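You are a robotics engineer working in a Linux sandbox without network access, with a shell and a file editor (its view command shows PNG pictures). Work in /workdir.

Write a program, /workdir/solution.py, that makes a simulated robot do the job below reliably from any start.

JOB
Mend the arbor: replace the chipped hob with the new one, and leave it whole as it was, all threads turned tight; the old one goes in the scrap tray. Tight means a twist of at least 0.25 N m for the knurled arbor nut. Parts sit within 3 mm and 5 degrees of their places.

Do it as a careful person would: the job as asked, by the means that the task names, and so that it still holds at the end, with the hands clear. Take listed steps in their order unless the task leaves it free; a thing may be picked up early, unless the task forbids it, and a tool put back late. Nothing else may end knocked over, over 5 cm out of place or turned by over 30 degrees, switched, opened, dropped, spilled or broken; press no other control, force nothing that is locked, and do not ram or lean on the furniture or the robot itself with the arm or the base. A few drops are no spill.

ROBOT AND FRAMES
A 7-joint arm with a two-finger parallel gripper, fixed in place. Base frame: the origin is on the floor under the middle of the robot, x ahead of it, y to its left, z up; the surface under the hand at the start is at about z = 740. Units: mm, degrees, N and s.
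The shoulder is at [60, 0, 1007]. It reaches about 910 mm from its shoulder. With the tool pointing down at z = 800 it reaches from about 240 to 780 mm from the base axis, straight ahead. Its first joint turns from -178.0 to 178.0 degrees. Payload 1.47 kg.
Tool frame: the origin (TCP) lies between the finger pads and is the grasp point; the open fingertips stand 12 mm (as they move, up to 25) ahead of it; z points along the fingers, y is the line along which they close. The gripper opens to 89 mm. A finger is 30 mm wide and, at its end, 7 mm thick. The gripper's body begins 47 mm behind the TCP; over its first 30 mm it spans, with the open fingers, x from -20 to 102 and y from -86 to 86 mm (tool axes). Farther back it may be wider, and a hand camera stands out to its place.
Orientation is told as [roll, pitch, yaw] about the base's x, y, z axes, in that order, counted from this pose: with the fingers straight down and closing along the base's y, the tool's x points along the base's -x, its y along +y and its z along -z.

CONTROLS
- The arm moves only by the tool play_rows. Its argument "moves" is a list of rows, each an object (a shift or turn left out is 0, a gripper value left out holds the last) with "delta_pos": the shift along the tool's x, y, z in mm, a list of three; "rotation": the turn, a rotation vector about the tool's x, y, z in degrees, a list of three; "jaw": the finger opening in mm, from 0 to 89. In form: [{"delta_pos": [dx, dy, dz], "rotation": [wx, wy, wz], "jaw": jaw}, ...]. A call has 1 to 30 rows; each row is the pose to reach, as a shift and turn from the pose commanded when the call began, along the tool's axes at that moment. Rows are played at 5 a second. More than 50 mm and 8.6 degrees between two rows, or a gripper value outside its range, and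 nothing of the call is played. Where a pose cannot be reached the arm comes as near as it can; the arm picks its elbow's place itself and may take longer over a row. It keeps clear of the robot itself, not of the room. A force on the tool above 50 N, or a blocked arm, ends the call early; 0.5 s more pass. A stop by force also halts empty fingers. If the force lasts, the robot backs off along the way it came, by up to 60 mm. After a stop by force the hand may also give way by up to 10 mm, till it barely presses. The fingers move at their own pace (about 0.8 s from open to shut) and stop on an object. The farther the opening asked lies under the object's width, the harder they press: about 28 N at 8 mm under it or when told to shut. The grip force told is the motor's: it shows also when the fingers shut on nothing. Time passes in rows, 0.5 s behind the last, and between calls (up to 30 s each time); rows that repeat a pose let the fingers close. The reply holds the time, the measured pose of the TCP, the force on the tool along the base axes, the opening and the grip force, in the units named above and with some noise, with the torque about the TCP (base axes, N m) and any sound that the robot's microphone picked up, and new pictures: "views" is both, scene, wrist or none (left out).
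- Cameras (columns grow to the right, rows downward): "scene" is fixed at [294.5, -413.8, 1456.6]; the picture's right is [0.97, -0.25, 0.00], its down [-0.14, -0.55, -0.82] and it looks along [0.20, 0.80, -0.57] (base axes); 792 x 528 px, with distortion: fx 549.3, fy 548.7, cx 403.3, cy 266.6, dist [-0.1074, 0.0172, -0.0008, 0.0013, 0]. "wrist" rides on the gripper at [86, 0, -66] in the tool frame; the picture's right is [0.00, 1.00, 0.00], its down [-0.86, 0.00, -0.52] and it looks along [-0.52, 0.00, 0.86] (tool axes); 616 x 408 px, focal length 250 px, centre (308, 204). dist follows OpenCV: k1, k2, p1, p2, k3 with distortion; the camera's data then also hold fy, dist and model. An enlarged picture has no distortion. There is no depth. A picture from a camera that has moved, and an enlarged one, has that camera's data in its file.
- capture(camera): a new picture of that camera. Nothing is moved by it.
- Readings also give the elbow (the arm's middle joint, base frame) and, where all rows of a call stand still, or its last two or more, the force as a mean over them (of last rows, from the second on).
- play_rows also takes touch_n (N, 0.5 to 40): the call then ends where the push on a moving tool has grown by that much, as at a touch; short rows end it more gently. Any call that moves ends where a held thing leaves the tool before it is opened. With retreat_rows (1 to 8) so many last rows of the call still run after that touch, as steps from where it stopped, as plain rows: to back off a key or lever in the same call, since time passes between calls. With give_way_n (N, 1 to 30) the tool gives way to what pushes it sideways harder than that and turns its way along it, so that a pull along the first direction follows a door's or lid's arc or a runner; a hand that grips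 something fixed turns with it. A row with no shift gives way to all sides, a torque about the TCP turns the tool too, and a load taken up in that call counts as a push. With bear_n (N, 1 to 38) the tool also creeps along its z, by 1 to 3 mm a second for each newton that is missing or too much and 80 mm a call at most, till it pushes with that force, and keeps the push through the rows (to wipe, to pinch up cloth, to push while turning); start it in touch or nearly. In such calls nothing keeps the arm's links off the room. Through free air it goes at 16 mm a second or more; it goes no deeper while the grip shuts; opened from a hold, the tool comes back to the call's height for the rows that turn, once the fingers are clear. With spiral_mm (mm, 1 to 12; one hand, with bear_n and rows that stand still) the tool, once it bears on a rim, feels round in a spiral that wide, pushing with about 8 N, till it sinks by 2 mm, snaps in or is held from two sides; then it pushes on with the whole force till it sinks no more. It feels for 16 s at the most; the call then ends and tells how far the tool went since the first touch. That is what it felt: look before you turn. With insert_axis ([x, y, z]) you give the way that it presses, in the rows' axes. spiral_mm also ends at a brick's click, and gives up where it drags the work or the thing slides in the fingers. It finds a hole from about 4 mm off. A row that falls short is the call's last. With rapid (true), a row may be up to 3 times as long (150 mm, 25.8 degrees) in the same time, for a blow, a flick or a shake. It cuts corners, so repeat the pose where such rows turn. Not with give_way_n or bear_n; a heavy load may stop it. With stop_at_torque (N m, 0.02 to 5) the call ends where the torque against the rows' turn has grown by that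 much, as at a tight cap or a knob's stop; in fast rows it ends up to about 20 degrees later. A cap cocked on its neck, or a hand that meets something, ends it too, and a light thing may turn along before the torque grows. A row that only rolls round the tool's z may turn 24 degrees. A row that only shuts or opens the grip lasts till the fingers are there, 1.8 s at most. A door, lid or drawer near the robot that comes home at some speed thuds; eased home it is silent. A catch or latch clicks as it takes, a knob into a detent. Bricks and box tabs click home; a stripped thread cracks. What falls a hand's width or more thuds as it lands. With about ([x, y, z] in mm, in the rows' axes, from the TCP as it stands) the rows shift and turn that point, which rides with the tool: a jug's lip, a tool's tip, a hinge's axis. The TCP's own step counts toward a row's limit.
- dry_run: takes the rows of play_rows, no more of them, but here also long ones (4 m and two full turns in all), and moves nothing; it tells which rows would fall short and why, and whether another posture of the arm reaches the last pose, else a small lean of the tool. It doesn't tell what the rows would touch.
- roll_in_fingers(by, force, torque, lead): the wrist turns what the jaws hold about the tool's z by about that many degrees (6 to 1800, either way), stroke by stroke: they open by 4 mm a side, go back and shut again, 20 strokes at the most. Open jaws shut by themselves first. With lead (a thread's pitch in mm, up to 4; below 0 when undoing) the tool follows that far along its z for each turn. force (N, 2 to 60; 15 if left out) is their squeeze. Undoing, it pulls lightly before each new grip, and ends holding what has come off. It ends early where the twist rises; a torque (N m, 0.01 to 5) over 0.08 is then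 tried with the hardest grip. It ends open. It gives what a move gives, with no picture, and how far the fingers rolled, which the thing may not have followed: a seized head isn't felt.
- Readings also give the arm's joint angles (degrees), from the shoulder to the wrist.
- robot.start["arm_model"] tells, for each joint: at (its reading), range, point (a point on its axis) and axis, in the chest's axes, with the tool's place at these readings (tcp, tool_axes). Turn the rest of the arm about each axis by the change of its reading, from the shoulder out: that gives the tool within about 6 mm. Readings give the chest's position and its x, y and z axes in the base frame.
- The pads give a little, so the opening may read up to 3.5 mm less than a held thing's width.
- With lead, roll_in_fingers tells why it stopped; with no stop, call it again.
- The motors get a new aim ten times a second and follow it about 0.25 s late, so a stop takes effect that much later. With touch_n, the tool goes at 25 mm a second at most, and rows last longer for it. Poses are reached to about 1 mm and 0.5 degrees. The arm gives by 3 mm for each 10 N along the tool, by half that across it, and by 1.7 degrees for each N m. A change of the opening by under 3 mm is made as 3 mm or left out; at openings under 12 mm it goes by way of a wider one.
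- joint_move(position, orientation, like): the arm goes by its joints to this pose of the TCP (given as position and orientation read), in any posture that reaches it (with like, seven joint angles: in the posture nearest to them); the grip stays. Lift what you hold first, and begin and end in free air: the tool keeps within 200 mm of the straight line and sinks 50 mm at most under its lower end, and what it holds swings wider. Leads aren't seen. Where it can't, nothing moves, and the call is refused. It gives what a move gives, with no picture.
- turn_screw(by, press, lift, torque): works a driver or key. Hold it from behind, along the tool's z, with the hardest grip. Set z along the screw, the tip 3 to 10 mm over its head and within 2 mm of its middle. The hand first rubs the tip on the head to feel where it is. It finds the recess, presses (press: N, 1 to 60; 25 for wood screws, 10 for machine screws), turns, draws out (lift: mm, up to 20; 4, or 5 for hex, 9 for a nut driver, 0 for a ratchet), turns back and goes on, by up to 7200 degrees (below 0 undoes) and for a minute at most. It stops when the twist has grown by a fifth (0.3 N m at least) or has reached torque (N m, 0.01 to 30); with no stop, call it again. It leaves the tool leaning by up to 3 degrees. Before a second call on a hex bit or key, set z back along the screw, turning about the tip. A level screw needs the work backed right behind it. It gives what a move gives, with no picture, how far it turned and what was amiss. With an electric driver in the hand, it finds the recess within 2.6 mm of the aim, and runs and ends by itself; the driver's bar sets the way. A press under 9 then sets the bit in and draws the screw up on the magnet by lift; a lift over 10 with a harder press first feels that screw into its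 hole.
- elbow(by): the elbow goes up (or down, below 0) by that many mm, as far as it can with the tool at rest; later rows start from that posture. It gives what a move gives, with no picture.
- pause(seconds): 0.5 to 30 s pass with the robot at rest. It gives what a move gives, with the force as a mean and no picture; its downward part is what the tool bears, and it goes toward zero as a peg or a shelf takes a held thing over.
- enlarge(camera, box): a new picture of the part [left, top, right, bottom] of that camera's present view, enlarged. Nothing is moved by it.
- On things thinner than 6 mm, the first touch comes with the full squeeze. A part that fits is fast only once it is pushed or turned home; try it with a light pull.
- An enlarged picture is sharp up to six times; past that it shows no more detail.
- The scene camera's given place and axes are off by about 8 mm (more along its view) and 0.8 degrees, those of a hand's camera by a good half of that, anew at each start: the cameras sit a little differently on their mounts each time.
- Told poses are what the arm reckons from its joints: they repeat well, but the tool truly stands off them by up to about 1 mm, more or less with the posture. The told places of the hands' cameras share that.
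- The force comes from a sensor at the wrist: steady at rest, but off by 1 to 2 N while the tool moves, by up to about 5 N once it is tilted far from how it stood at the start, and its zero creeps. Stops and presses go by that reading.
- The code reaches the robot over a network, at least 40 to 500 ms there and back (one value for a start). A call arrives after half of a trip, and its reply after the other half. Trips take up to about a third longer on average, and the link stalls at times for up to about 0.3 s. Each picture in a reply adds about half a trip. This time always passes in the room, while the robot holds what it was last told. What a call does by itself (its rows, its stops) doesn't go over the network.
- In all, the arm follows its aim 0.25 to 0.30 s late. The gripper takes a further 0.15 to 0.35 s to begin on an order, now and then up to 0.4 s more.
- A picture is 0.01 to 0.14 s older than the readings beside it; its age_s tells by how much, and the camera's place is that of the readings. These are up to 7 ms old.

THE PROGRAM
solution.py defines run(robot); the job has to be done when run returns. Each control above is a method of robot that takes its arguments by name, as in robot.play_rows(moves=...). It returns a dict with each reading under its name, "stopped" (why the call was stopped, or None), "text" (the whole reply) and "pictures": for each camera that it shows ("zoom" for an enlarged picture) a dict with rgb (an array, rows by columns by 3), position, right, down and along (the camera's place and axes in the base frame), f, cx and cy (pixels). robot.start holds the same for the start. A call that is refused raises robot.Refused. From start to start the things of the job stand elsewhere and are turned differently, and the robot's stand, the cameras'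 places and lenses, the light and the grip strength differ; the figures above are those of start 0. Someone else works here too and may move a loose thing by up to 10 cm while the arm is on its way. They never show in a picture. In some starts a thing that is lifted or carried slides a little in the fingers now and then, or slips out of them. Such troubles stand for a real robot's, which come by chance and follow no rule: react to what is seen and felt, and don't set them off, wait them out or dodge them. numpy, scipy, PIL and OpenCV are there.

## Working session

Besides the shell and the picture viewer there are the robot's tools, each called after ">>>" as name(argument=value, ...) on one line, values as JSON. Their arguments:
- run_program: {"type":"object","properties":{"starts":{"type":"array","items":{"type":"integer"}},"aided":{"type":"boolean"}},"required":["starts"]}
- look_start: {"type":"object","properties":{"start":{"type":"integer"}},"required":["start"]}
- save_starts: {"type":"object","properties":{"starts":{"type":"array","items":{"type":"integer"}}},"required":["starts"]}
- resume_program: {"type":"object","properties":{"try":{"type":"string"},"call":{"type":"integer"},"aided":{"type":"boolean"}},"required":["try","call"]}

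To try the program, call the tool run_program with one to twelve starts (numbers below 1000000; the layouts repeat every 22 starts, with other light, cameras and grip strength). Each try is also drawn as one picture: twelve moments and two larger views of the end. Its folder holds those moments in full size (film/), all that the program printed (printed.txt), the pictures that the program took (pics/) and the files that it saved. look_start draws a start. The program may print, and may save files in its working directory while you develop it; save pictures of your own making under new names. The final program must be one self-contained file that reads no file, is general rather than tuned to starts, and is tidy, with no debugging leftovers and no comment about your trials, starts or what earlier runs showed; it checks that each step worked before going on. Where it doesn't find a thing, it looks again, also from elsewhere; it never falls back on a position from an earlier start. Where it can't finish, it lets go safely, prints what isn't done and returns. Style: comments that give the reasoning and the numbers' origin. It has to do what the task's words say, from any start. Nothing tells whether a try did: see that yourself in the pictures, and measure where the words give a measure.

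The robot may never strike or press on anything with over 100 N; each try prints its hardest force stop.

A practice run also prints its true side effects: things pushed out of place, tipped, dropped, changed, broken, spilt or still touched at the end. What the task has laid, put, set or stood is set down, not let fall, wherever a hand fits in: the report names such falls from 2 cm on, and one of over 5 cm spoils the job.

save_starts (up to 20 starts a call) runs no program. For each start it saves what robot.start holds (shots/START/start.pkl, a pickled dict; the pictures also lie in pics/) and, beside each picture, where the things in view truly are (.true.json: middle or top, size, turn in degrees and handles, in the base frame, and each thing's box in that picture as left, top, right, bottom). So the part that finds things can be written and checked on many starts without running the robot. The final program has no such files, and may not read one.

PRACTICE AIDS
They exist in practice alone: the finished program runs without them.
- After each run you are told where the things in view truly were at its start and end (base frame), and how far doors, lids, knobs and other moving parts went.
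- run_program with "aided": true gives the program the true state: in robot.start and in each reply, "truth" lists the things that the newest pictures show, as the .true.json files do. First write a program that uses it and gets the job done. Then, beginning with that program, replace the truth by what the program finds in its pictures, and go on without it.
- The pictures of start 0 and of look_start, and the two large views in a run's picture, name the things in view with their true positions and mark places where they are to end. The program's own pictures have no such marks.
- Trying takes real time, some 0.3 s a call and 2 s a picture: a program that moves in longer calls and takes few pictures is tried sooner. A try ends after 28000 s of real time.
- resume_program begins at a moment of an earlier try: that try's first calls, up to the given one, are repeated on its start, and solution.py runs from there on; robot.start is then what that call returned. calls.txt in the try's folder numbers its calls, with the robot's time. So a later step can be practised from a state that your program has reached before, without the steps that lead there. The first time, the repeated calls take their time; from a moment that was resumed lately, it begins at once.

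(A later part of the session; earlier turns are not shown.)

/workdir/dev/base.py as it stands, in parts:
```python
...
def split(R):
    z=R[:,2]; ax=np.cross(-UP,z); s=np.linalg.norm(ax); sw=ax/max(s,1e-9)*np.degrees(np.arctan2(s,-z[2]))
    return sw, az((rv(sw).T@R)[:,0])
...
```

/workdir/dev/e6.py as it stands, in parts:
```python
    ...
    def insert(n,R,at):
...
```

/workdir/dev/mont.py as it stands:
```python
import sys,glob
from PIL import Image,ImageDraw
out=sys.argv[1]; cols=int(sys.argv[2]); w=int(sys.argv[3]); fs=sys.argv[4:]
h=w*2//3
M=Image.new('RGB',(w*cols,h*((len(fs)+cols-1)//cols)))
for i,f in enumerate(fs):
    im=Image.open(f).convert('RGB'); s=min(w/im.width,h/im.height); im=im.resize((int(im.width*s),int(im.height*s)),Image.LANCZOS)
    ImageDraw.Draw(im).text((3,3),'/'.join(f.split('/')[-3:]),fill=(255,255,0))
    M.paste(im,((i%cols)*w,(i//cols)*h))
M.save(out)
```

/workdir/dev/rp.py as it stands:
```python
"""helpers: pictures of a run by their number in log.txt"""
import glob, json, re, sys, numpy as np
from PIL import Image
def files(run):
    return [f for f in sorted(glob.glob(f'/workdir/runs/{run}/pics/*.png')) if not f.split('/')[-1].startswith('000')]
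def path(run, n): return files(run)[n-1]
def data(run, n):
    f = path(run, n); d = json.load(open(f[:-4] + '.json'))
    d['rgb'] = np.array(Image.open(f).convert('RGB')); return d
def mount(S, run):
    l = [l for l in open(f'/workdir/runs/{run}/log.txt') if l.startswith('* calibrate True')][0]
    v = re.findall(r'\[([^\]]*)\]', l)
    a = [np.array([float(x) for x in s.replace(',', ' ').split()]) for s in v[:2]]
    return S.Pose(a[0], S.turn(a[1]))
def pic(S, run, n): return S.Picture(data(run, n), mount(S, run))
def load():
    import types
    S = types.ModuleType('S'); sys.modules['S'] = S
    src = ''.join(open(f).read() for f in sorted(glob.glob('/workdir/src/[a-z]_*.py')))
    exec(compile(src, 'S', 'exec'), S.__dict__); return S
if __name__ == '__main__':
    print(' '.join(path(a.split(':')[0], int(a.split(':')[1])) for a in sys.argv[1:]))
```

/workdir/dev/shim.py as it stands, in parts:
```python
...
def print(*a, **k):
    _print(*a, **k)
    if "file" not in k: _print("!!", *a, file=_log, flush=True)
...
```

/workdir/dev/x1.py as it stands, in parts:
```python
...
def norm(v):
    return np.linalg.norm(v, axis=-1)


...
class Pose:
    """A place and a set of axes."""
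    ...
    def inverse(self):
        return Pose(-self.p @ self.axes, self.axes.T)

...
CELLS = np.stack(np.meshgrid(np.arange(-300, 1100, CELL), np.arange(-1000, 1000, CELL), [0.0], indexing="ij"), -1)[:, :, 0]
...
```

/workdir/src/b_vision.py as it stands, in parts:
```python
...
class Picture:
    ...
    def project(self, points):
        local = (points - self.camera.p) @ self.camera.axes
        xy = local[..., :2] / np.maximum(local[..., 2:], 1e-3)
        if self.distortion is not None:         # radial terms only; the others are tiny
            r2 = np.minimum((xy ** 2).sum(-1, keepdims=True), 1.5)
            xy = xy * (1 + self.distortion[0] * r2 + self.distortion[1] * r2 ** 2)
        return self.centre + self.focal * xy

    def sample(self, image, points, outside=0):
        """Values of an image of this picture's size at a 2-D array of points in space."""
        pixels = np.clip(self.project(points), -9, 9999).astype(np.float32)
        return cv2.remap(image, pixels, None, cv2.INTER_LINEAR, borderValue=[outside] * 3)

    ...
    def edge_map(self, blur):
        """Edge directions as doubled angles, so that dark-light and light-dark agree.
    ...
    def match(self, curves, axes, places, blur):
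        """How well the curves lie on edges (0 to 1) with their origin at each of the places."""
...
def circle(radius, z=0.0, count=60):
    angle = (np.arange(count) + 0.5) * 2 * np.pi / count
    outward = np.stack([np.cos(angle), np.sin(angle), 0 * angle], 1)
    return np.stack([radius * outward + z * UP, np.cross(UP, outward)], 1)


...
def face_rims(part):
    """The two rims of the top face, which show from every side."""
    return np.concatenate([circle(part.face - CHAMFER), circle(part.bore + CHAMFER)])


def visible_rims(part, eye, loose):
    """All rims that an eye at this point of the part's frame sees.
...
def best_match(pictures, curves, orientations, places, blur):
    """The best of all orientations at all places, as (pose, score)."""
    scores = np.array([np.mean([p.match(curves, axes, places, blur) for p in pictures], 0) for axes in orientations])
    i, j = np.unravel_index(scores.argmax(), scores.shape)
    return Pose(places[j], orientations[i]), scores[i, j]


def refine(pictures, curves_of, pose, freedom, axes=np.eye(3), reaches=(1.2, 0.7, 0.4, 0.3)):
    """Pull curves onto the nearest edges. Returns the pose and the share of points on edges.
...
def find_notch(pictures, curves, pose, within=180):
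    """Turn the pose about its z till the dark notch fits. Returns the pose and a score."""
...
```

View /tmp/m1.png

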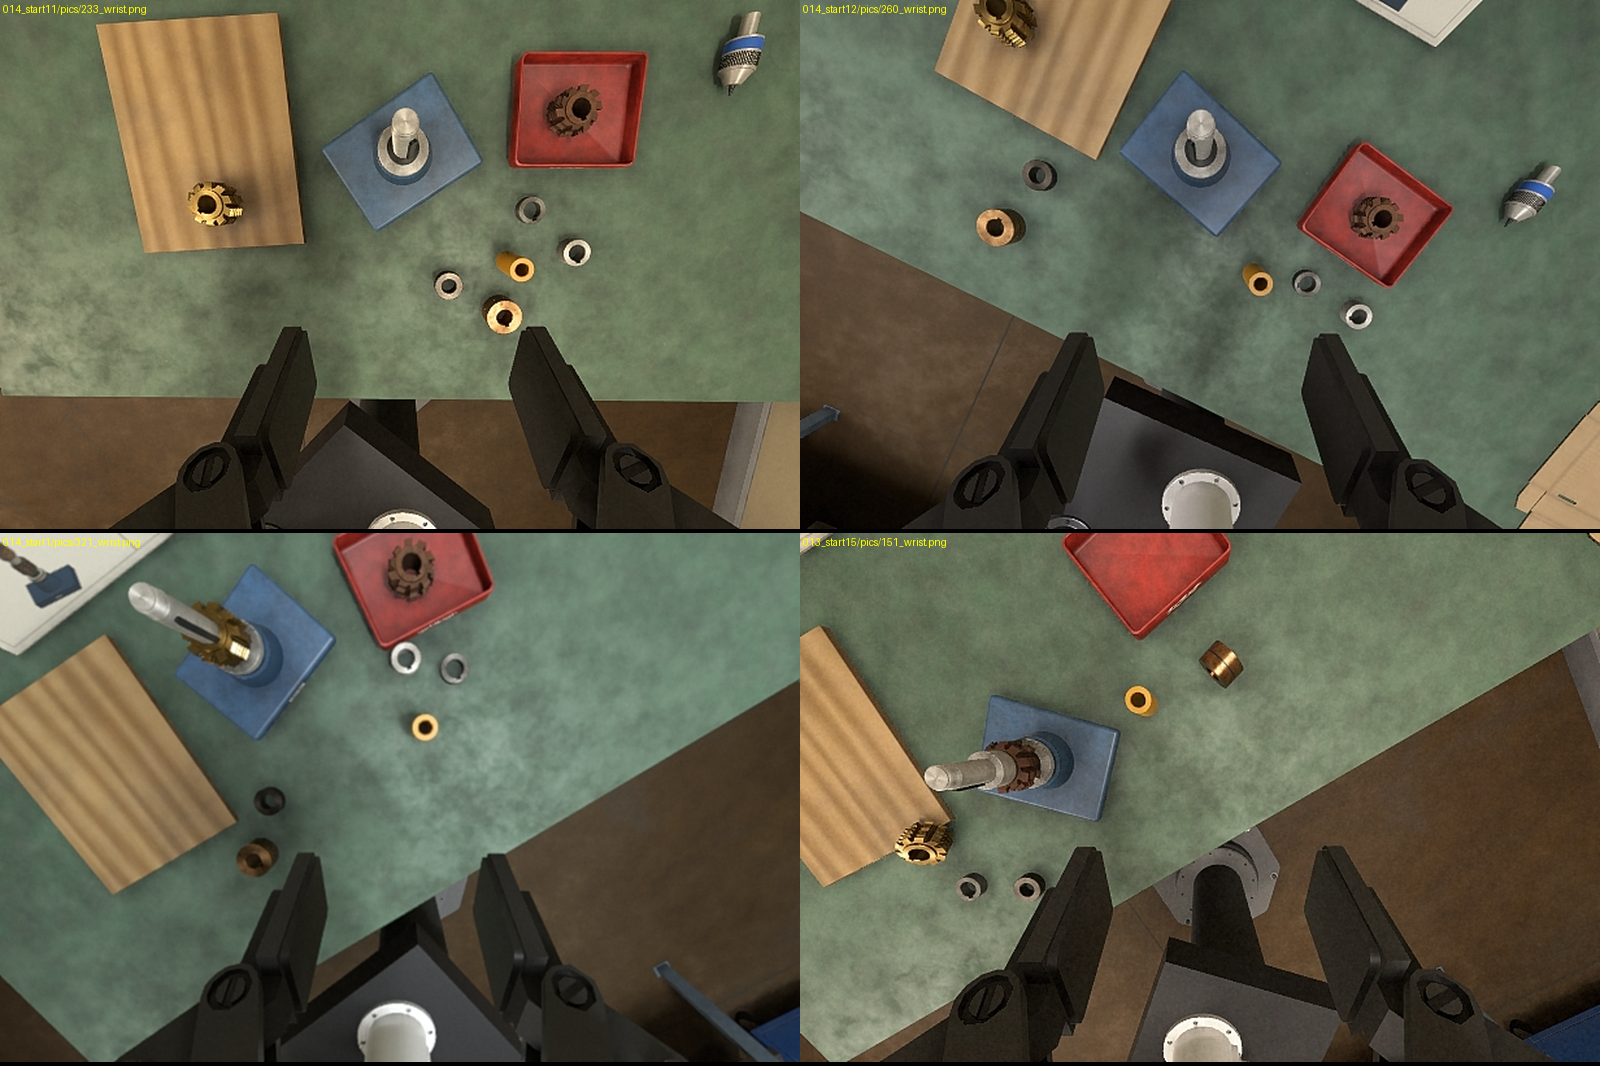

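```bash
cd /workdir; cat dev/t_round.py; ls runs/014_start11/pics | head -8; ls runs/014_start11; ls shots | head -30; grep -c capture runs/014_start*/log.txt | head -20
```

```text
import sys, re, glob; sys.path.insert(0,'/workdir/dev')
import rp, numpy as np, cv2
S = rp.load()
def roundness(picture, z, sigma=11):
    edges = picture.edge_map(0.8)
    size = (picture.camera.p[2]-z)/picture.focal[0]
    def near(image): return cv2.GaussianBlur(image,(0,0),sigma/size)
    return picture.sample(near(S.norm(edges)) - S.norm(near(edges)), S.CELLS + z*S.UP)
ims=[]
for run,n in (('014_start11',35),('014_start12',42),('014_start1',56),('013_start15',24),('014_start8',34),('014_start4',35)):
    f=rp.files(run)
    while 'wrist' not in f[n-1]: n-=1
    pic=rp.pic(S,run,n)
    r=roundness(pic,765); top=pic.sample(np.exp(pic.log)-10,S.CELLS+765*S.UP)
    c=np.rint((pic.camera.p-S.CELLS[0,0])[:2]/4).astype(int); sl=np.s_[max(c[0]-100,0):c[0]+100, max(c[1]-110,0):c[1]+110]
    a=np.zeros((200,440,3),np.uint8); t=top[sl]; a[:t.shape[0],:t.shape[1]]=np.clip(t,0,255); a[:t.shape[0],220:220+t.shape[1]]=np.clip(r[sl]*700,0,255)[...,None]
    ims.append(cv2.resize(a,None,fx=2,fy=2)); print(run,r.max())
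cv2.imwrite('/tmp/m.png',np.vstack([np.hstack(ims[i:i+2]) for i in (0,2,4)])[...,::-1])
000_scene.json
000_scene.png
000_wrist.json
000_wrist.png
004_wrist.json
004_wrist.png
006_zoom.json
006_zoom.png
calls.txt
film
film.png
log.txt
pics
printed.txt
solution.py
0
1
10
11
12
13
14
15
16
17
18
19
2
20
21
22
23
24
25
26
27
28
29
3
30
31
32
33
34
35
runs/014_start1/log.txt:20
runs/014_start10/log.txt:13
runs/014_start11/log.txt:16
runs/014_start12/log.txt:18
runs/014_start13/log.txt:16
runs/014_start14/log.txt:12
runs/014_start15/log.txt:17
runs/014_start2/log.txt:16
runs/014_start4/log.txt:17
runs/014_start5/log.txt:15
runs/014_start7/log.txt:17
runs/014_start8/log.txt:12
```

```bash
cd /workdir; cat > dev/t_round.py <<'EOF'
import sys, re, glob; sys.path.insert(0,'/workdir/dev')
import rp, numpy as np, cv2
S = rp.load()
def roundness(picture, z, sigma=12):
    size = (picture.camera.p[2]-z)/picture.focal[0]
    gx, gy = cv2.Sobel(picture.log, -1, 1, 0) / 8, cv2.Sobel(picture.log, -1, 0, 1) / 8
    xx, yy, xy = (gx * gx).mean(2), (gy * gy).mean(2), (gx * gy).mean(2)
    crest = xx + yy + 0.09**2
    edges = np.dstack([(xx - yy) / crest, 2 * xy / crest]); edges = edges*S.norm(edges)[...,None]
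    def near(image): return cv2.GaussianBlur(image,(0,0),sigma/size)
    return picture.sample(near(S.norm(edges)) - S.norm(near(edges)), S.CELLS + z*S.UP)
ims=[]
for run,n in (('014_start11',35),('014_start12',42),('014_start1',56),('013_start15',24),('014_start8',34),('014_start4',35)):
    f=rp.files(run)
    while 'wrist' not in f[n-1]: n-=1
    pic=rp.pic(S,run,n)
    r=roundness(pic,765); top=pic.sample(np.exp(pic.log)-10,S.CELLS+765*S.UP)
    c=np.rint((pic.camera.p-S.CELLS[0,0])[:2]/4).astype(int); sl=np.s_[max(c[0]-100,0):c[0]+100, max(c[1]-110,0):c[1]+110]
    a=np.zeros((200,440,3),np.uint8); t=top[sl]; a[:t.shape[0],:t.shape[1]]=np.clip(t,0,255); a[:t.shape[0],220:220+t.shape[1]]=np.clip(r[sl]*900,0,255)[...,None]
    ims.append(cv2.resize(a,None,fx=2,fy=2)); print(run,r.max())
cv2.imwrite('/tmp/m.png',np.vstack([np.hstack(ims[i:i+2]) for i in (0,2,4)])[...,::-1])
EOF
python3 dev/t_round.py
```

```text
014_start11 0.541595
014_start12 0.44840452
014_start1 0.44054475
013_start15 0.48348784
014_start8 0.47529387
014_start4 0.47221306
```

View /tmp/m.png

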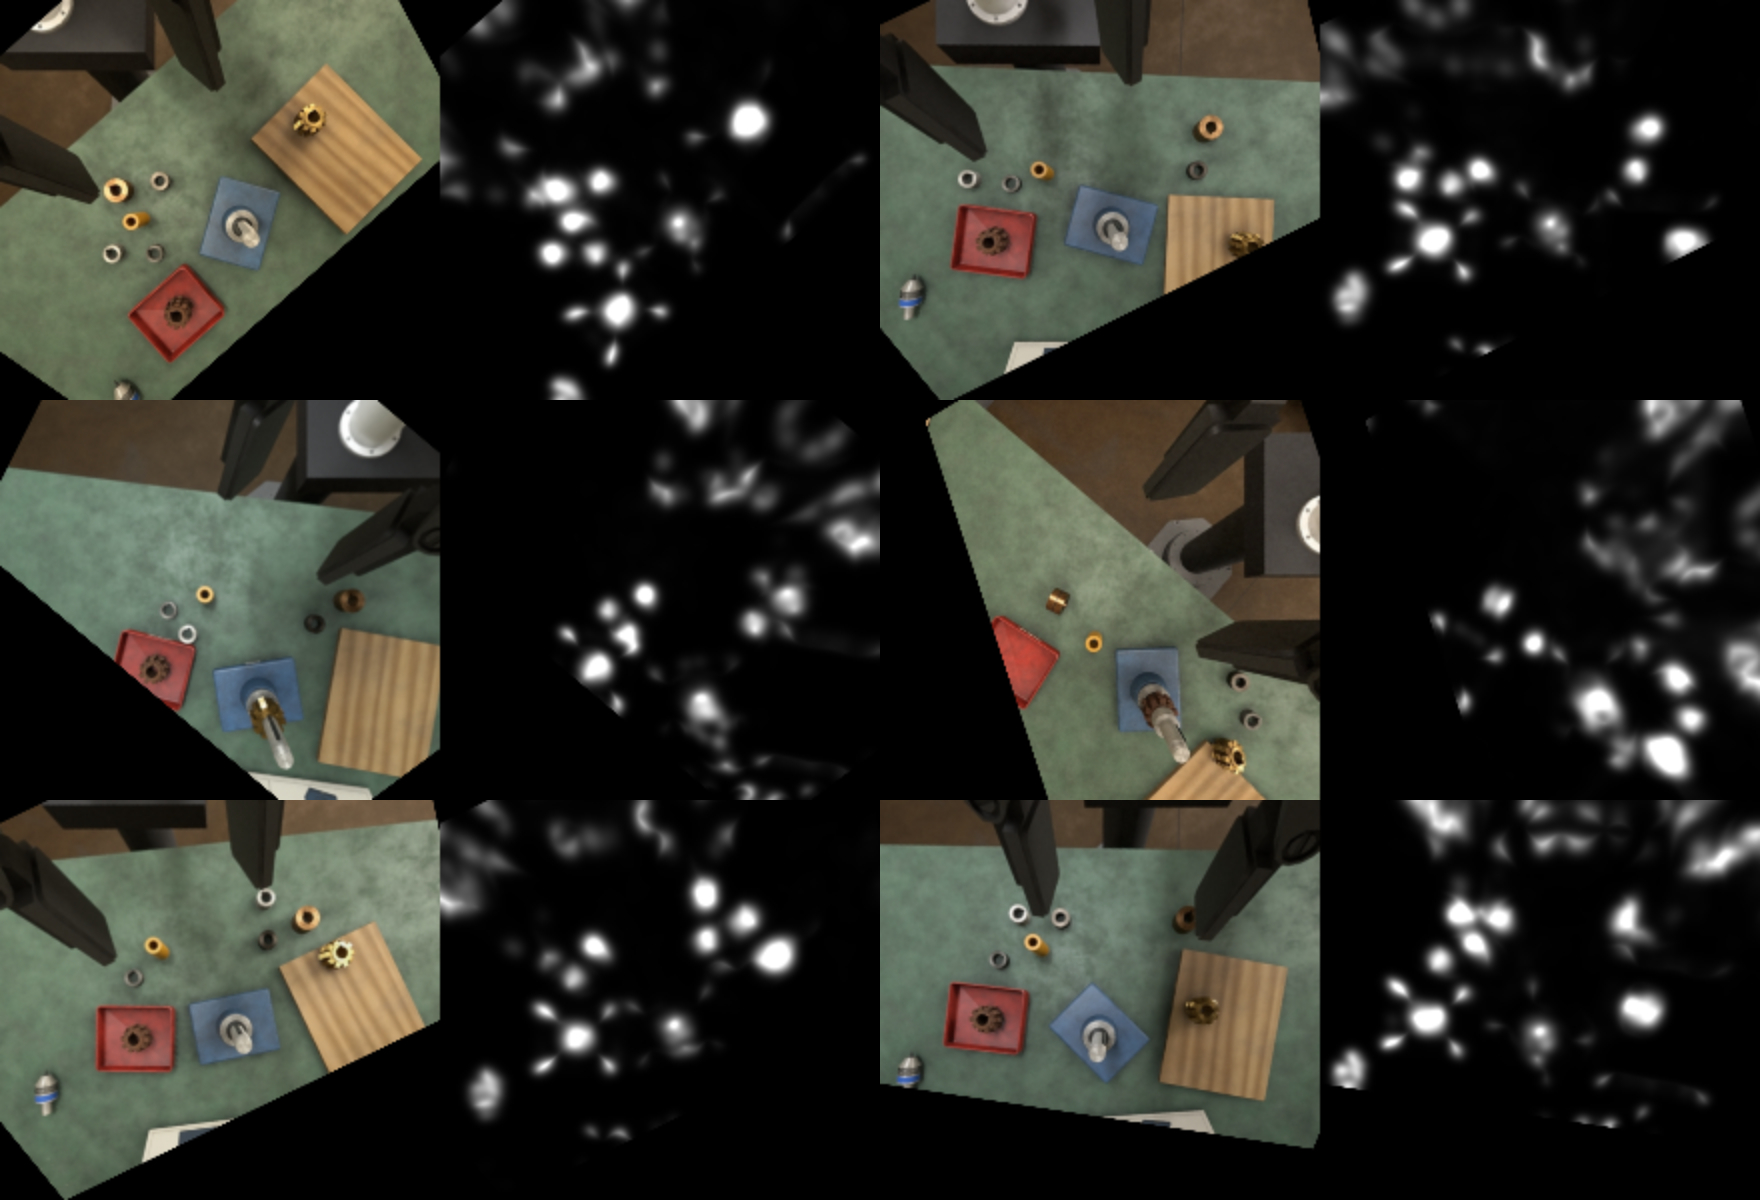

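```bash
cd /workdir; python3 - <<'EOF'
import json
d=json.load(open('shots/15/pics/000_scene.true.json')) if __import__('os').path.exists('shots/15/pics/000_scene.true.json') else None
import glob
f=glob.glob('shots/15/**/*.true.json',recursive=True); print(f)
d=json.load(open(f[0]))
for t in (d if isinstance(d,list) else d.get('things',d)): print(json.dumps(t)[:330])
EOF
grep '^\* inspect bush' runs/013_start15/log.txt | tail -3; python3 dev/mont.py /tmp/m1.png 3 520 $(python3 dev/rp.py 013_start15:25 013_start15:26 013_start15:9 013_start15:10 013_start15:11 013_start15:7)
```

```text
['shots/15/pics/000_wrist.true.json', 'shots/15/pics/000_scene.true.json']
{"name": "milling arbor", "centre": [401.0, -378.0, 838.0], "size": [170.0, 130.0, 196.0], "yaw": -178.0, "tilt": 0, "foot_top_z": [740.0, 936.0], "box": [272, 170, 340, 285]}
{"name": "short spacing ring", "centre": [401.0, -378.0, 812.0], "size": [36.0, 36.0, 12.0], "yaw": 92.0, "tilt": 0, "foot_top_z": [806.0, 818.0], "box": [298, 219, 315, 226]}
{"name": "hob", "centre": [524.0, -221.0, 767.0], "size": [56.0, 53.0, 40.0], "yaw": 44.0, "tilt": 31, "foot_top_z": [736.0, 798.0], "box": [363, 247, 391, 275]}
{"name": "long spacing ring", "centre": [401.0, -378.0, 869.0], "size": [36.0, 36.0, 22.0], "yaw": 92.0, "tilt": 0, "foot_top_z": [858.0, 880.0], "box": [297, 236, 319, 245]}
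{"name": "running bush", "centre": [401.0, -378.0, 895.0], "size": [48.0, 48.0, 30.0], "yaw": 92.0, "tilt": 0, "foot_top_z": [880.0, 910.0], "box": [292, 242, 324, 274]}
{"name": "medium spacing ring", "centre": [401.0, -378.0, 918.0], "size": [36.0, 36.0, 16.0], "yaw": 92.0, "tilt": 0, "foot_top_z": [910.0, 926.0], "box": [296, 258, 320, 272]}
{"name": "knurled arbor nut", "centre": [401.0, -378.0, 936.0], "size": [38.0, 38.0, 20.0], "yaw": -178.0, "tilt": 0, "foot_top_z": [926.0, 946.0], "box": [294, 267, 322, 295]}
{"name": "chipped hob", "centre": [401.0, -378.0, 838.0], "size": [56.0, 53.0, 40.0], "yaw": 92.0, "tilt": 0, "foot_top_z": [818.0, 858.0], "box": [292, 220, 324, 247]}
{"name": "scrap tray", "top": [342.0, -655.0, 744.0], "size": [144.0, 124.0], "yaw": -123.0}
{"name": "urethane spring", "centre": [297.0, -488.0, 770.0], "size": [30.0, 30.0, 60.0], "yaw": -143.0, "tilt": 0, "foot_top_z": [740.0, 800.0], "box": [233, 154, 257, 182]}
* inspect bush [ 223.9 -558.3  776. ] truth ([220.0, -560.0, 764.0], -26.0, 90)
* inspect bush [ 308. -486.  776.] truth ([220.0, -560.0, 764.0], -26.0, 90)
* inspect bush [ 217.8 -557.9  776. ] truth ([220.0, -560.0, 764.0], -26.0, 90)
```

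View /tmp/m1.png

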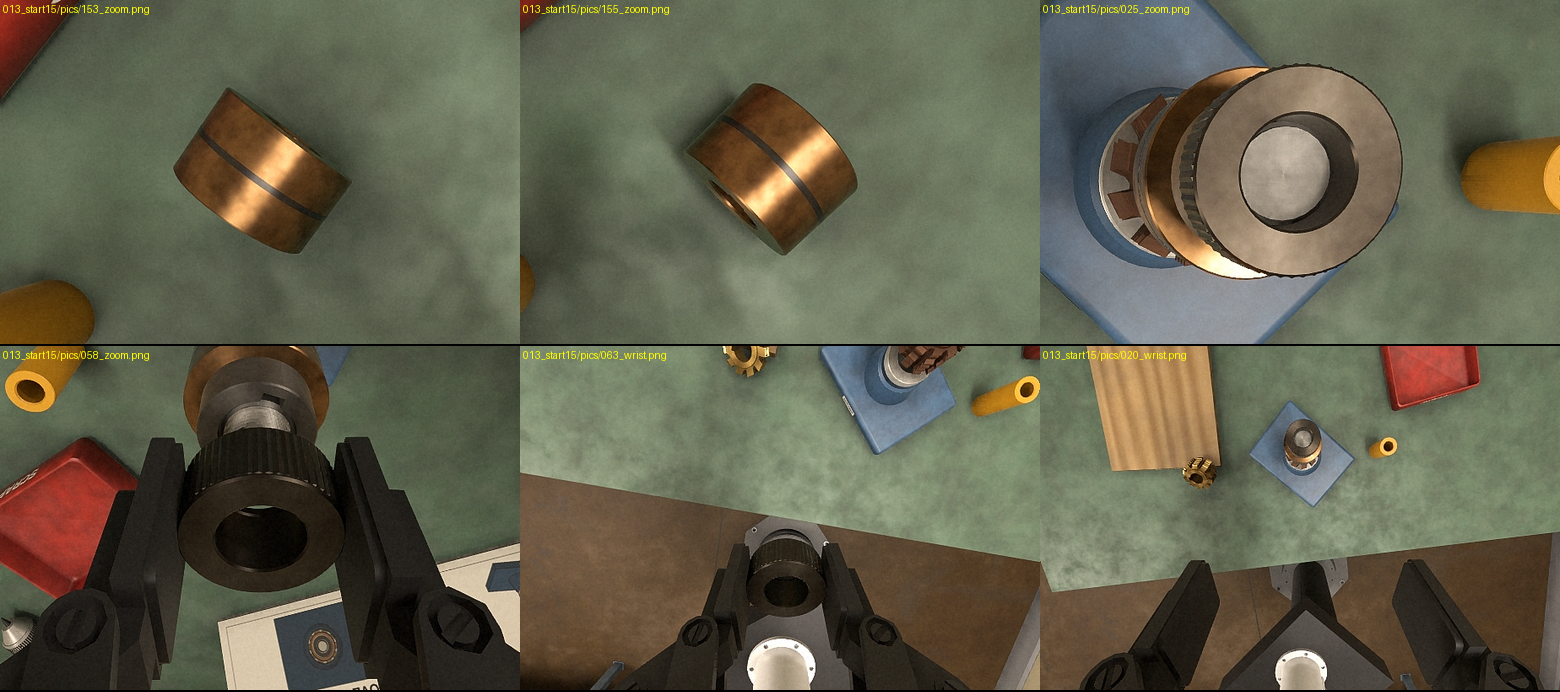

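```bash
cd /workdir; cat > dev/t_id.py <<'EOF'
import sys, re, glob, pickle; sys.path.insert(0,'/workdir/dev')
import rp, numpy as np, cv2
S = rp.load()
P={p.name:p for p in (S.NUT,*S.SPACERS,S.OLD_HOB,S.NEW_HOB)}
cases=[]
for d in sorted(glob.glob('runs/01[34]_*')):
    run=d.split('/')[1]; pics=[]
    for l in open(d+'/log.txt'):
        m=re.search(r'enlarge pic(\d+)',l)
        if m: pics.append(int(m.group(1)))
        m=re.match(r'\* inspect (.*?) \[.*?\] p\[(.*?)\] lean (\S+)',l)
        if m:
            p=np.array([float(x) for x in m.group(2).split()])
            if p[2]<900: cases.append((run,pics[-2:],m.group(1),p,float(m.group(3))))
pickle.dump(cases,open('/tmp/cases.pkl','wb'))
print(len(cases))
shapes=[S.NUT,S.MEDIUM_RING,S.LONG_RING,S.BUSH,S.NEW_HOB]
out={}
for run,ks,name,p,lean in cases:
    if lean>3: continue
    pics=[rp.pic(S,run,k) for k in ks]
    sh=[]
    for s in shapes:
        best=0
        for dz in (0,):
            pose,share=S.refine(pics,lambda eye:S.visible_rims(s,eye,True),S.Pose(p),[2,2,3,4,4,.01]); best=max(best,share)
        sh.append(best)
    out.setdefault(name,[]).append(sh)
np.set_printoptions(precision=2,suppress=True)
for name,v in out.items():
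    v=np.array(v); i=[s.name for s in shapes].index(name if name!='chipped hob' else 'new hob')
    print(name,len(v),'min',v.min(0),'max',v.max(0),'least margin',(v[:,[i]]-v).min(0))
EOF
time python3 dev/t_id.py
```

```text
95
new hob 31 min [0.31 0.46 0.47 0.3  0.5 ] max [0.47 0.91 0.91 0.65 0.95] least margin [ 0.1  -0.02 -0.02  0.13  0.  ]
long ring 15 min [0.34 0.58 0.61 0.36 0.56] max [0.49 0.81 0.86 0.56 0.81] least margin [0.15 0.03 0.   0.21 0.03]
bush 16 min [0.26 0.31 0.35 0.51 0.31] max [0.42 0.57 0.57 0.92 0.56] least margin [0.24 0.2  0.15 0.   0.2 ]
medium ring 16 min [0.42 0.65 0.62 0.34 0.61] max [0.56 0.93 0.89 0.58 0.87] least margin [0.12 0.   0.01 0.22 0.01]
nut 15 min [0.69 0.24 0.27 0.22 0.32] max [0.91 0.47 0.48 0.41 0.46] least margin [0.   0.31 0.31 0.39 0.33]
real	0m41.865s
user	0m37.014s
sys	0m0.477s
```

```bash
cd /workdir; cat > dev/t_id2.py <<'EOF'
import sys, re, glob, pickle; sys.path.insert(0,'/workdir/dev')
import rp, numpy as np, cv2
S = rp.load()
P={p.name:p for p in (S.NUT,*S.SPACERS,S.OLD_HOB,S.NEW_HOB)}
cases=pickle.load(open('/tmp/cases.pkl','rb'))
np.set_printoptions(precision=2,suppress=True,linewidth=200)
shapes=[S.NUT,S.MEDIUM_RING,S.LONG_RING,S.BUSH,S.NEW_HOB]
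rows=[];out={}
for run,ks,name,p,lean in cases:
    if lean>3: continue
    pics=[rp.pic(S,run,k) for k in ks]; s=P[name]
    pose,share=S.refine(pics,lambda eye:S.visible_rims(s,eye,True),S.Pose(p),[2,2,3,4,4,.01])
    rows.append((share,run,ks,name,pose))
    v=[]
    for t in shapes:
        q,_=S.refine(pics,lambda eye:S.visible_rims(t,eye,True),S.Pose(p),[2,2,3,4,4,.01])
        f=lambda r:np.mean([pc.match(S.circle(r,-0.3),q.axes,q.p[None],0.4)[0] for pc in pics])
        v.append(min(f(t.bore+.3),f(t.face-.3)))
    out.setdefault(name,[]).append(v)
for name,v in out.items():
    v=np.array(v); print(name,len(v),'min',v.min(0),'max',v.max(0))
rows.sort(key=lambda r:r[0]); ims=[]
for share,run,ks,name,pose in rows[:6]:
    print(share,run,ks,name)
    pc=rp.pic(S,run,ks[0]); im=rp.data(run,ks[0])['rgb'].copy(); im=cv2.resize(im,None,fx=1.5,fy=1.5)
    for x in pc.project(pose@S.visible_rims(P[name],pose.inverse()@pc.camera.p,True)[:,0]): cv2.circle(im,tuple(np.int32(x*1.5+.75)),1,(255,0,0),-1)
    ims.append(cv2.resize(im[:, im.shape[1]//2-300:im.shape[1]//2+300],(560,560)))
cv2.imwrite('/tmp/m.png',np.vstack([np.hstack(ims[:3]),np.hstack(ims[3:])])[...,::-1])
EOF
time python3 dev/t_id2.py
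```

```text
new hob 31 min [ 0.12  0.11  0.11 -0.06  0.1 ] max [0.26 0.39 0.36 0.04 0.36]
long ring 15 min [0.25 0.43 0.42 0.03 0.42] max [0.32 0.62 0.62 0.09 0.62]
bush 16 min [-0.11 -0.08 -0.08  0.44 -0.08] max [ 0.03 -0.03 -0.03  0.63 -0.03]
medium ring 16 min [0.12 0.41 0.41 0.02 0.4 ] max [0.29 0.57 0.57 0.09 0.58]
nut 15 min [0.29 0.12 0.13 0.06 0.13] max [0.48 0.23 0.24 0.12 0.21]
0.499054820415879 014_start14 [36, 37] new hob
0.5075187969924813 014_start10 [65, 66] bush
0.5169811320754717 014_start2 [40, 41] new hob
0.5935727788279773 014_start10 [40, 41] new hob
0.6119402985074627 014_start8 [50, 51] long ring
0.6294896030245747 013_start0 [37, 38] new hob
real	0m50.709s
user	0m47.139s
sys	0m0.787s
```

View /tmp/m.png

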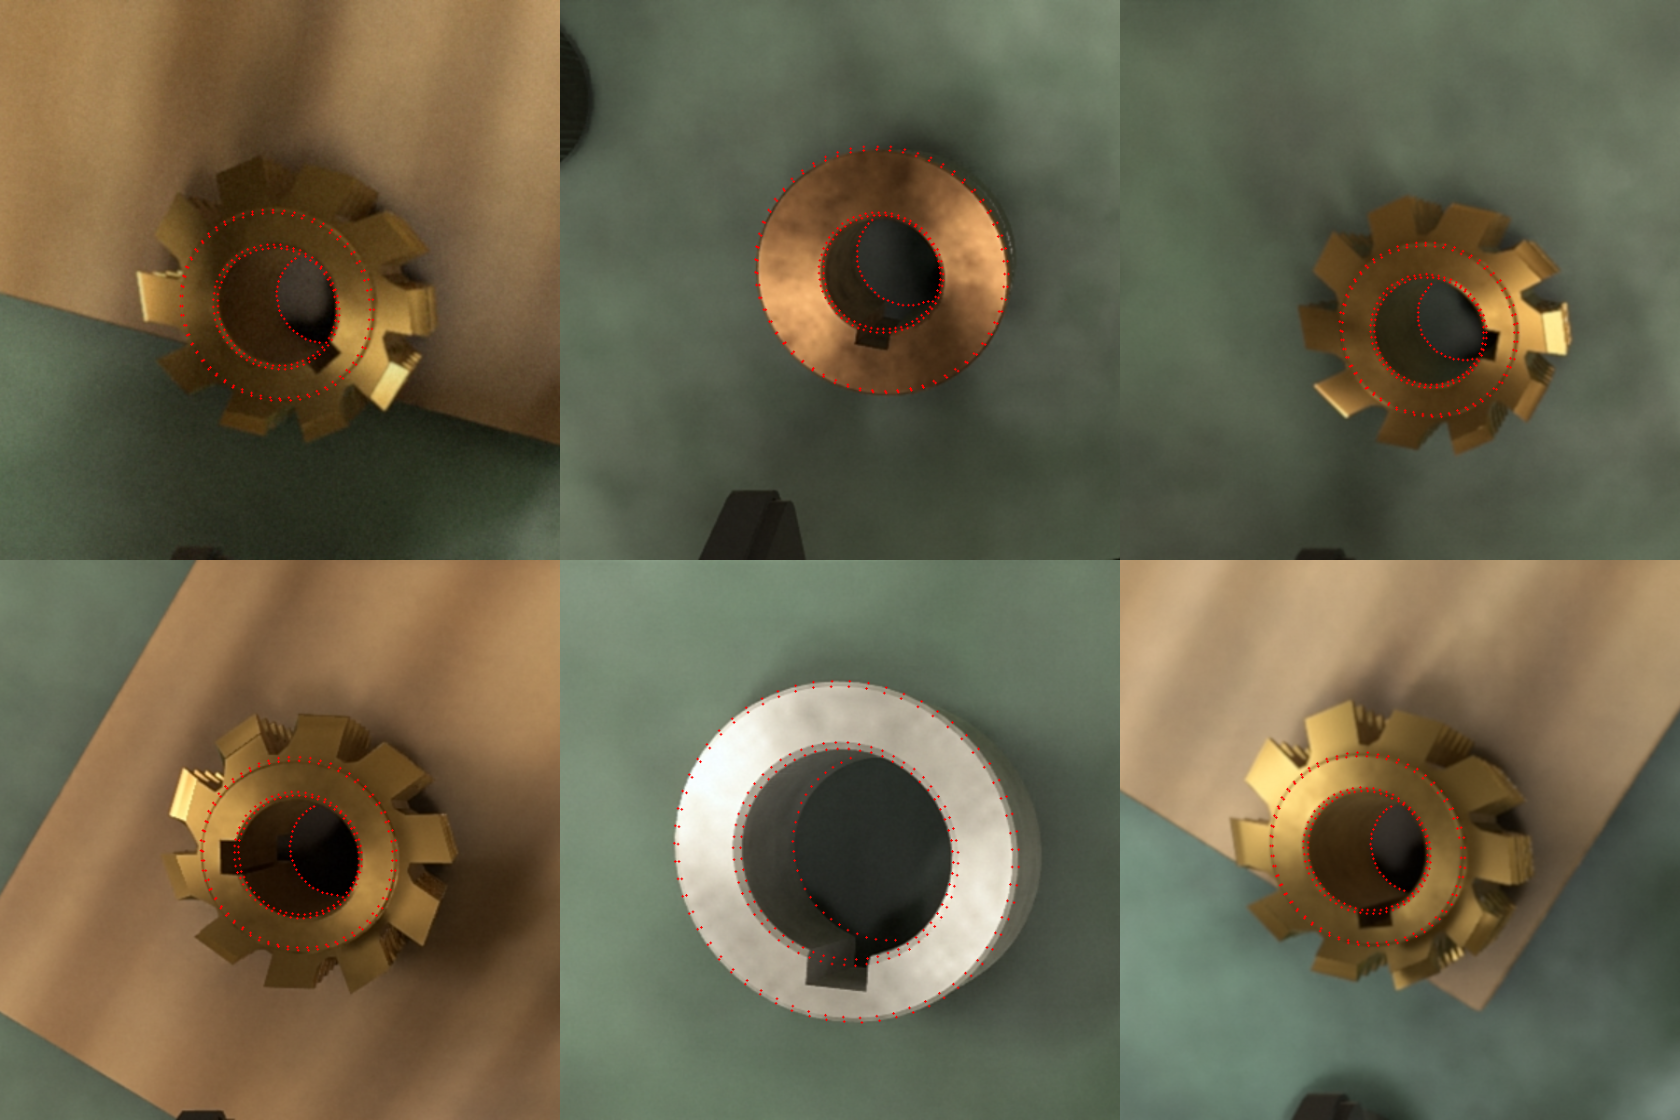

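```bash
cd /workdir; cat > dev/t_id3.py <<'EOF'
import sys, re, glob, pickle; sys.path.insert(0,'/workdir/dev')
import rp, numpy as np, cv2
S = rp.load()
P={p.name:p for p in (S.NUT,*S.SPACERS,S.OLD_HOB,S.NEW_HOB)}
cases=pickle.load(open('/tmp/cases.pkl','rb'))
np.set_printoptions(precision=2,suppress=True,linewidth=200)
def bench(pic):
    t=pic.log[...,[0,2]]-pic.log[...,[1]]; b=(t[...,0]<-.08)&(t[...,1]<0)&(pic.log.mean(2)>3.5); return np.median(t[b],0)
out={}; un=[]; hobs=[]
for run,ks,name,p,lean in cases:
    pics=[rp.pic(S,run,k) for k in ks]; s=P[name]; b=bench(rp.pic(S,run,1))
    pose=S.Pose(p)
    if lean>3:
        pose,_=S.best_match(pics,S.face_rims(s),S.LEANING,p[None],.4)
    pose,share=S.refine(pics,lambda eye:S.visible_rims(s,eye,True),pose,[2,2,3,4,4,.01])
    v=np.median(np.concatenate([pc.sample(pc.log,(pose@S.circle(15.5)[:,0])[None])[0] for pc in pics]),0)
    l=np.concatenate([pc.sample(pc.log,(pose@S.circle(15.5)[:,0])[None])[0] for pc in pics])
    t=np.median(l[:,[0,2]]-l[:,[1]],0)
    out.setdefault(name,[]).append(np.r_[t-b,t,v.mean()])
    if s.teeth:
        pose,sc=S.find_notch(pics,S.KEYWAY,pose); hobs.append((run,ks,pose.p,pose.axes,sc))
        g=np.stack(np.meshgrid(np.arange(-32,32,.1),np.arange(-32,32,.1),[-7.]),-1)[::-1,:,0]
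        for pc in pics: un.append(S.norm(pc.sample(pc.edge_map(1.2),pose@g)))
pickle.dump(hobs,open('/tmp/hobs.pkl','wb'))
# old hob, from the tray overviews
for d in sorted(glob.glob('runs/01[34]_*')):
    run=d.split('/')[1]; k=0; top=None
    for l in open(d+'/log.txt'):
        m=re.search(r'enlarge pic(\d+)',l)
        if m: k=int(m.group(1))
        m=re.match(r'\* load chipped hob .* p\[(.*?)\] lean',l)
        if m:
            pc=rp.pic(S,run,k); p=np.array([float(x) for x in m.group(1).split()]); b=bench(rp.pic(S,run,1))
            l=pc.sample(pc.log,(p+S.circle(15.5)[:,0])[None])[0]; t=np.median(l[:,[0,2]]-l[:,[1]],0)
            out.setdefault('old',[]).append(np.r_[t-b,t,np.median(l)])
for name,v in out.items():
    v=np.array(v); print(name,len(v),'min',v.min(0),'max',v.max(0), 'raw r-b',(v[:,2]-v[:,3]).min().round(2),(v[:,2]-v[:,3]).max().round(2))
print(np.array([h[4] for h in hobs]))
m=np.mean(un,0); cv2.imwrite('/tmp/m.png',cv2.resize(np.clip(m/m.max()*300,0,255).astype(np.uint8),None,fx=1.5,fy=1.5))
EOF
time python3 dev/t_id3.py; for d in runs/01[34]_*; do grep -B12 '^\* inspect .*\] truth' $d/log.txt | grep '^    refine' | awk '{printf "%s ", $NF}'; done
```

```text
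new hob 33 min [ 0.18 -0.51  0.06 -0.73  4.23] max [ 0.41 -0.18  0.31 -0.38  5.4 ] raw r-b 0.46 1.04
long ring 15 min [ 0.15  0.08  0.   -0.12  5.23] max [ 0.18  0.12  0.08 -0.03  5.5 ] raw r-b 0.04 0.19
bush 16 min [ 0.27 -0.26  0.15 -0.46  4.54] max [ 0.44 -0.14  0.32 -0.35  5.32] raw r-b 0.5 0.78
medium ring 16 min [ 0.17  0.07  0.02 -0.14  4.58] max [ 0.19  0.1   0.09 -0.05  5.05] raw r-b 0.07 0.23
nut 15 min [ 0.22  0.03  0.07 -0.18  4.42] max [ 0.24  0.04  0.15 -0.09  4.82] raw r-b 0.17 0.33
old 17 min [ 0.41 -0.11  0.26 -0.31  4.11] max [ 0.45 -0.04  0.33 -0.19  4.4 ] raw r-b 0.45 0.64
[0.64 0.66 0.58 0.64 0.73 0.71 0.73 0.69 0.78 0.72 0.61 0.51 0.72 0.5  0.73 0.76 0.65 0.65 0.61 0.66 0.57 0.69 0.79 0.54 0.74 0.74 0.76 0.72 0.7  0.67 0.72 0.76 0.7 ]
0.21 0.25 0.33 0.27 0.28 0.30 0.13 0.14 0.31 0.28 0.27 0.31 0.33 0.25 0.29 0.31 0.31 0.25 0.29 0.29 0.27 0.31 0.25 0.31 0.28 0.29 0.35 0.32 0.38 0.33 0.05 0.12 0.36 0.33 0.07 0.05 0.31 0.31 0.40 0.32 0.38 0.37 0.40 0.29 0.35 0.26 0.05 0.04 0.38 0.35 0.38 0.29 0.36 0.29 0.40 0.27 0.05 0.05 0.39 0.31 0.35 0.36 0.38 0.35 0.35 0.30 0.39 0.33 0.24 0.32 0.37 0.27 0.35 0.38 0.37 0.35 0.38 0.30 0.41 0.33 0.37 0.31 0.15 0.14 0.33 0.29 0.39 0.32 0.40 0.34 0.41 0.32 0.36 0.36 0.01 0.01 0.41 0.40 0.38 0.32 0.37 0.31 0.36 0.30 0.36 0.38 
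real	0m19.611s
user	0m17.209s
sys	0m0.634s
```

View /tmp/m.png

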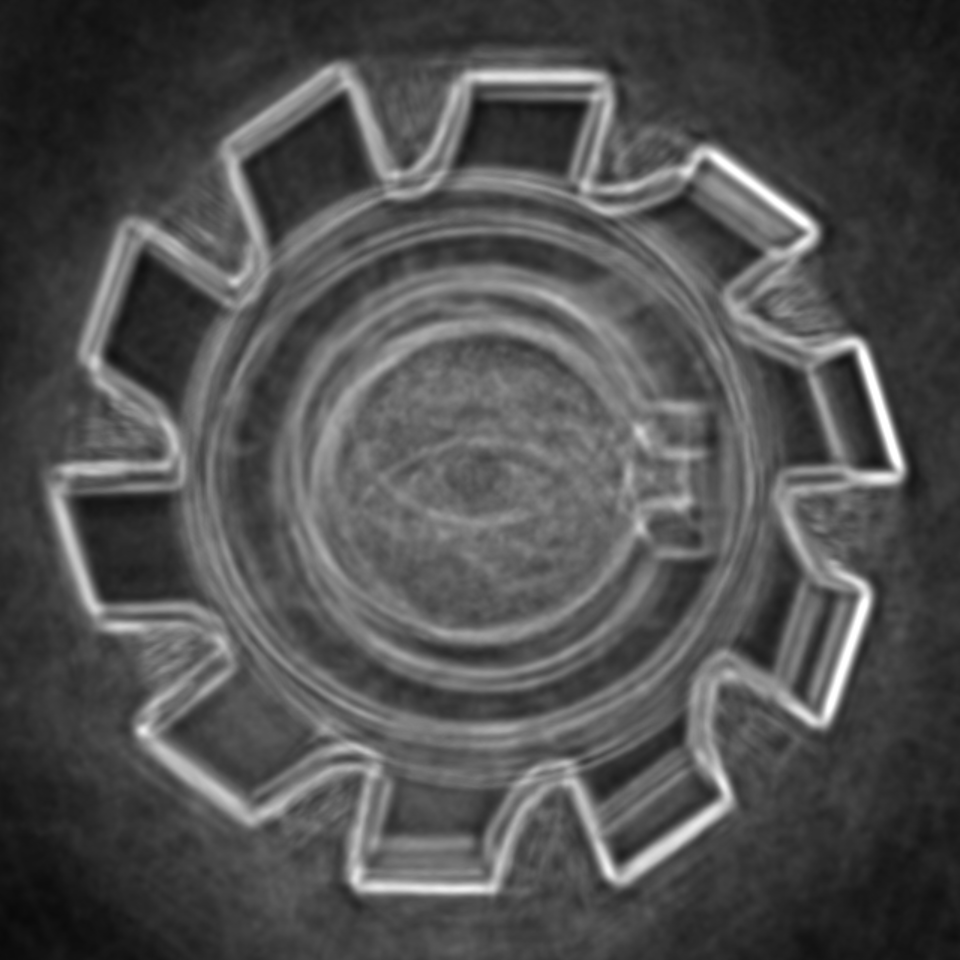

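```bash
cd /workdir; python3 dev/mont.py /tmp/m1.png 3 600 shots/{1,4,8,12,16,19}/pics/000_scene.png; python3 - <<'EOF'
import json,glob,numpy as np
for s in range(22):
    d=json.load(open(f'/workdir/shots/{s}/pics/000_scene.true.json'))
    t={x['name']:x for x in d}
    f=lambda n:int(np.hypot(*(np.array(t[n].get('centre',t[n].get('top'))[:2])-[60,0]))) if n in t else None
    print(s,f('milling arbor'),f('hob'),f('scrap tray'),end=' | ')
print(set(t))
EOF
```

```text
Traceback (most recent call last):
  File "<stdin>", line 4, in <module>
TypeError: string indices must be integers, not 'str'
```

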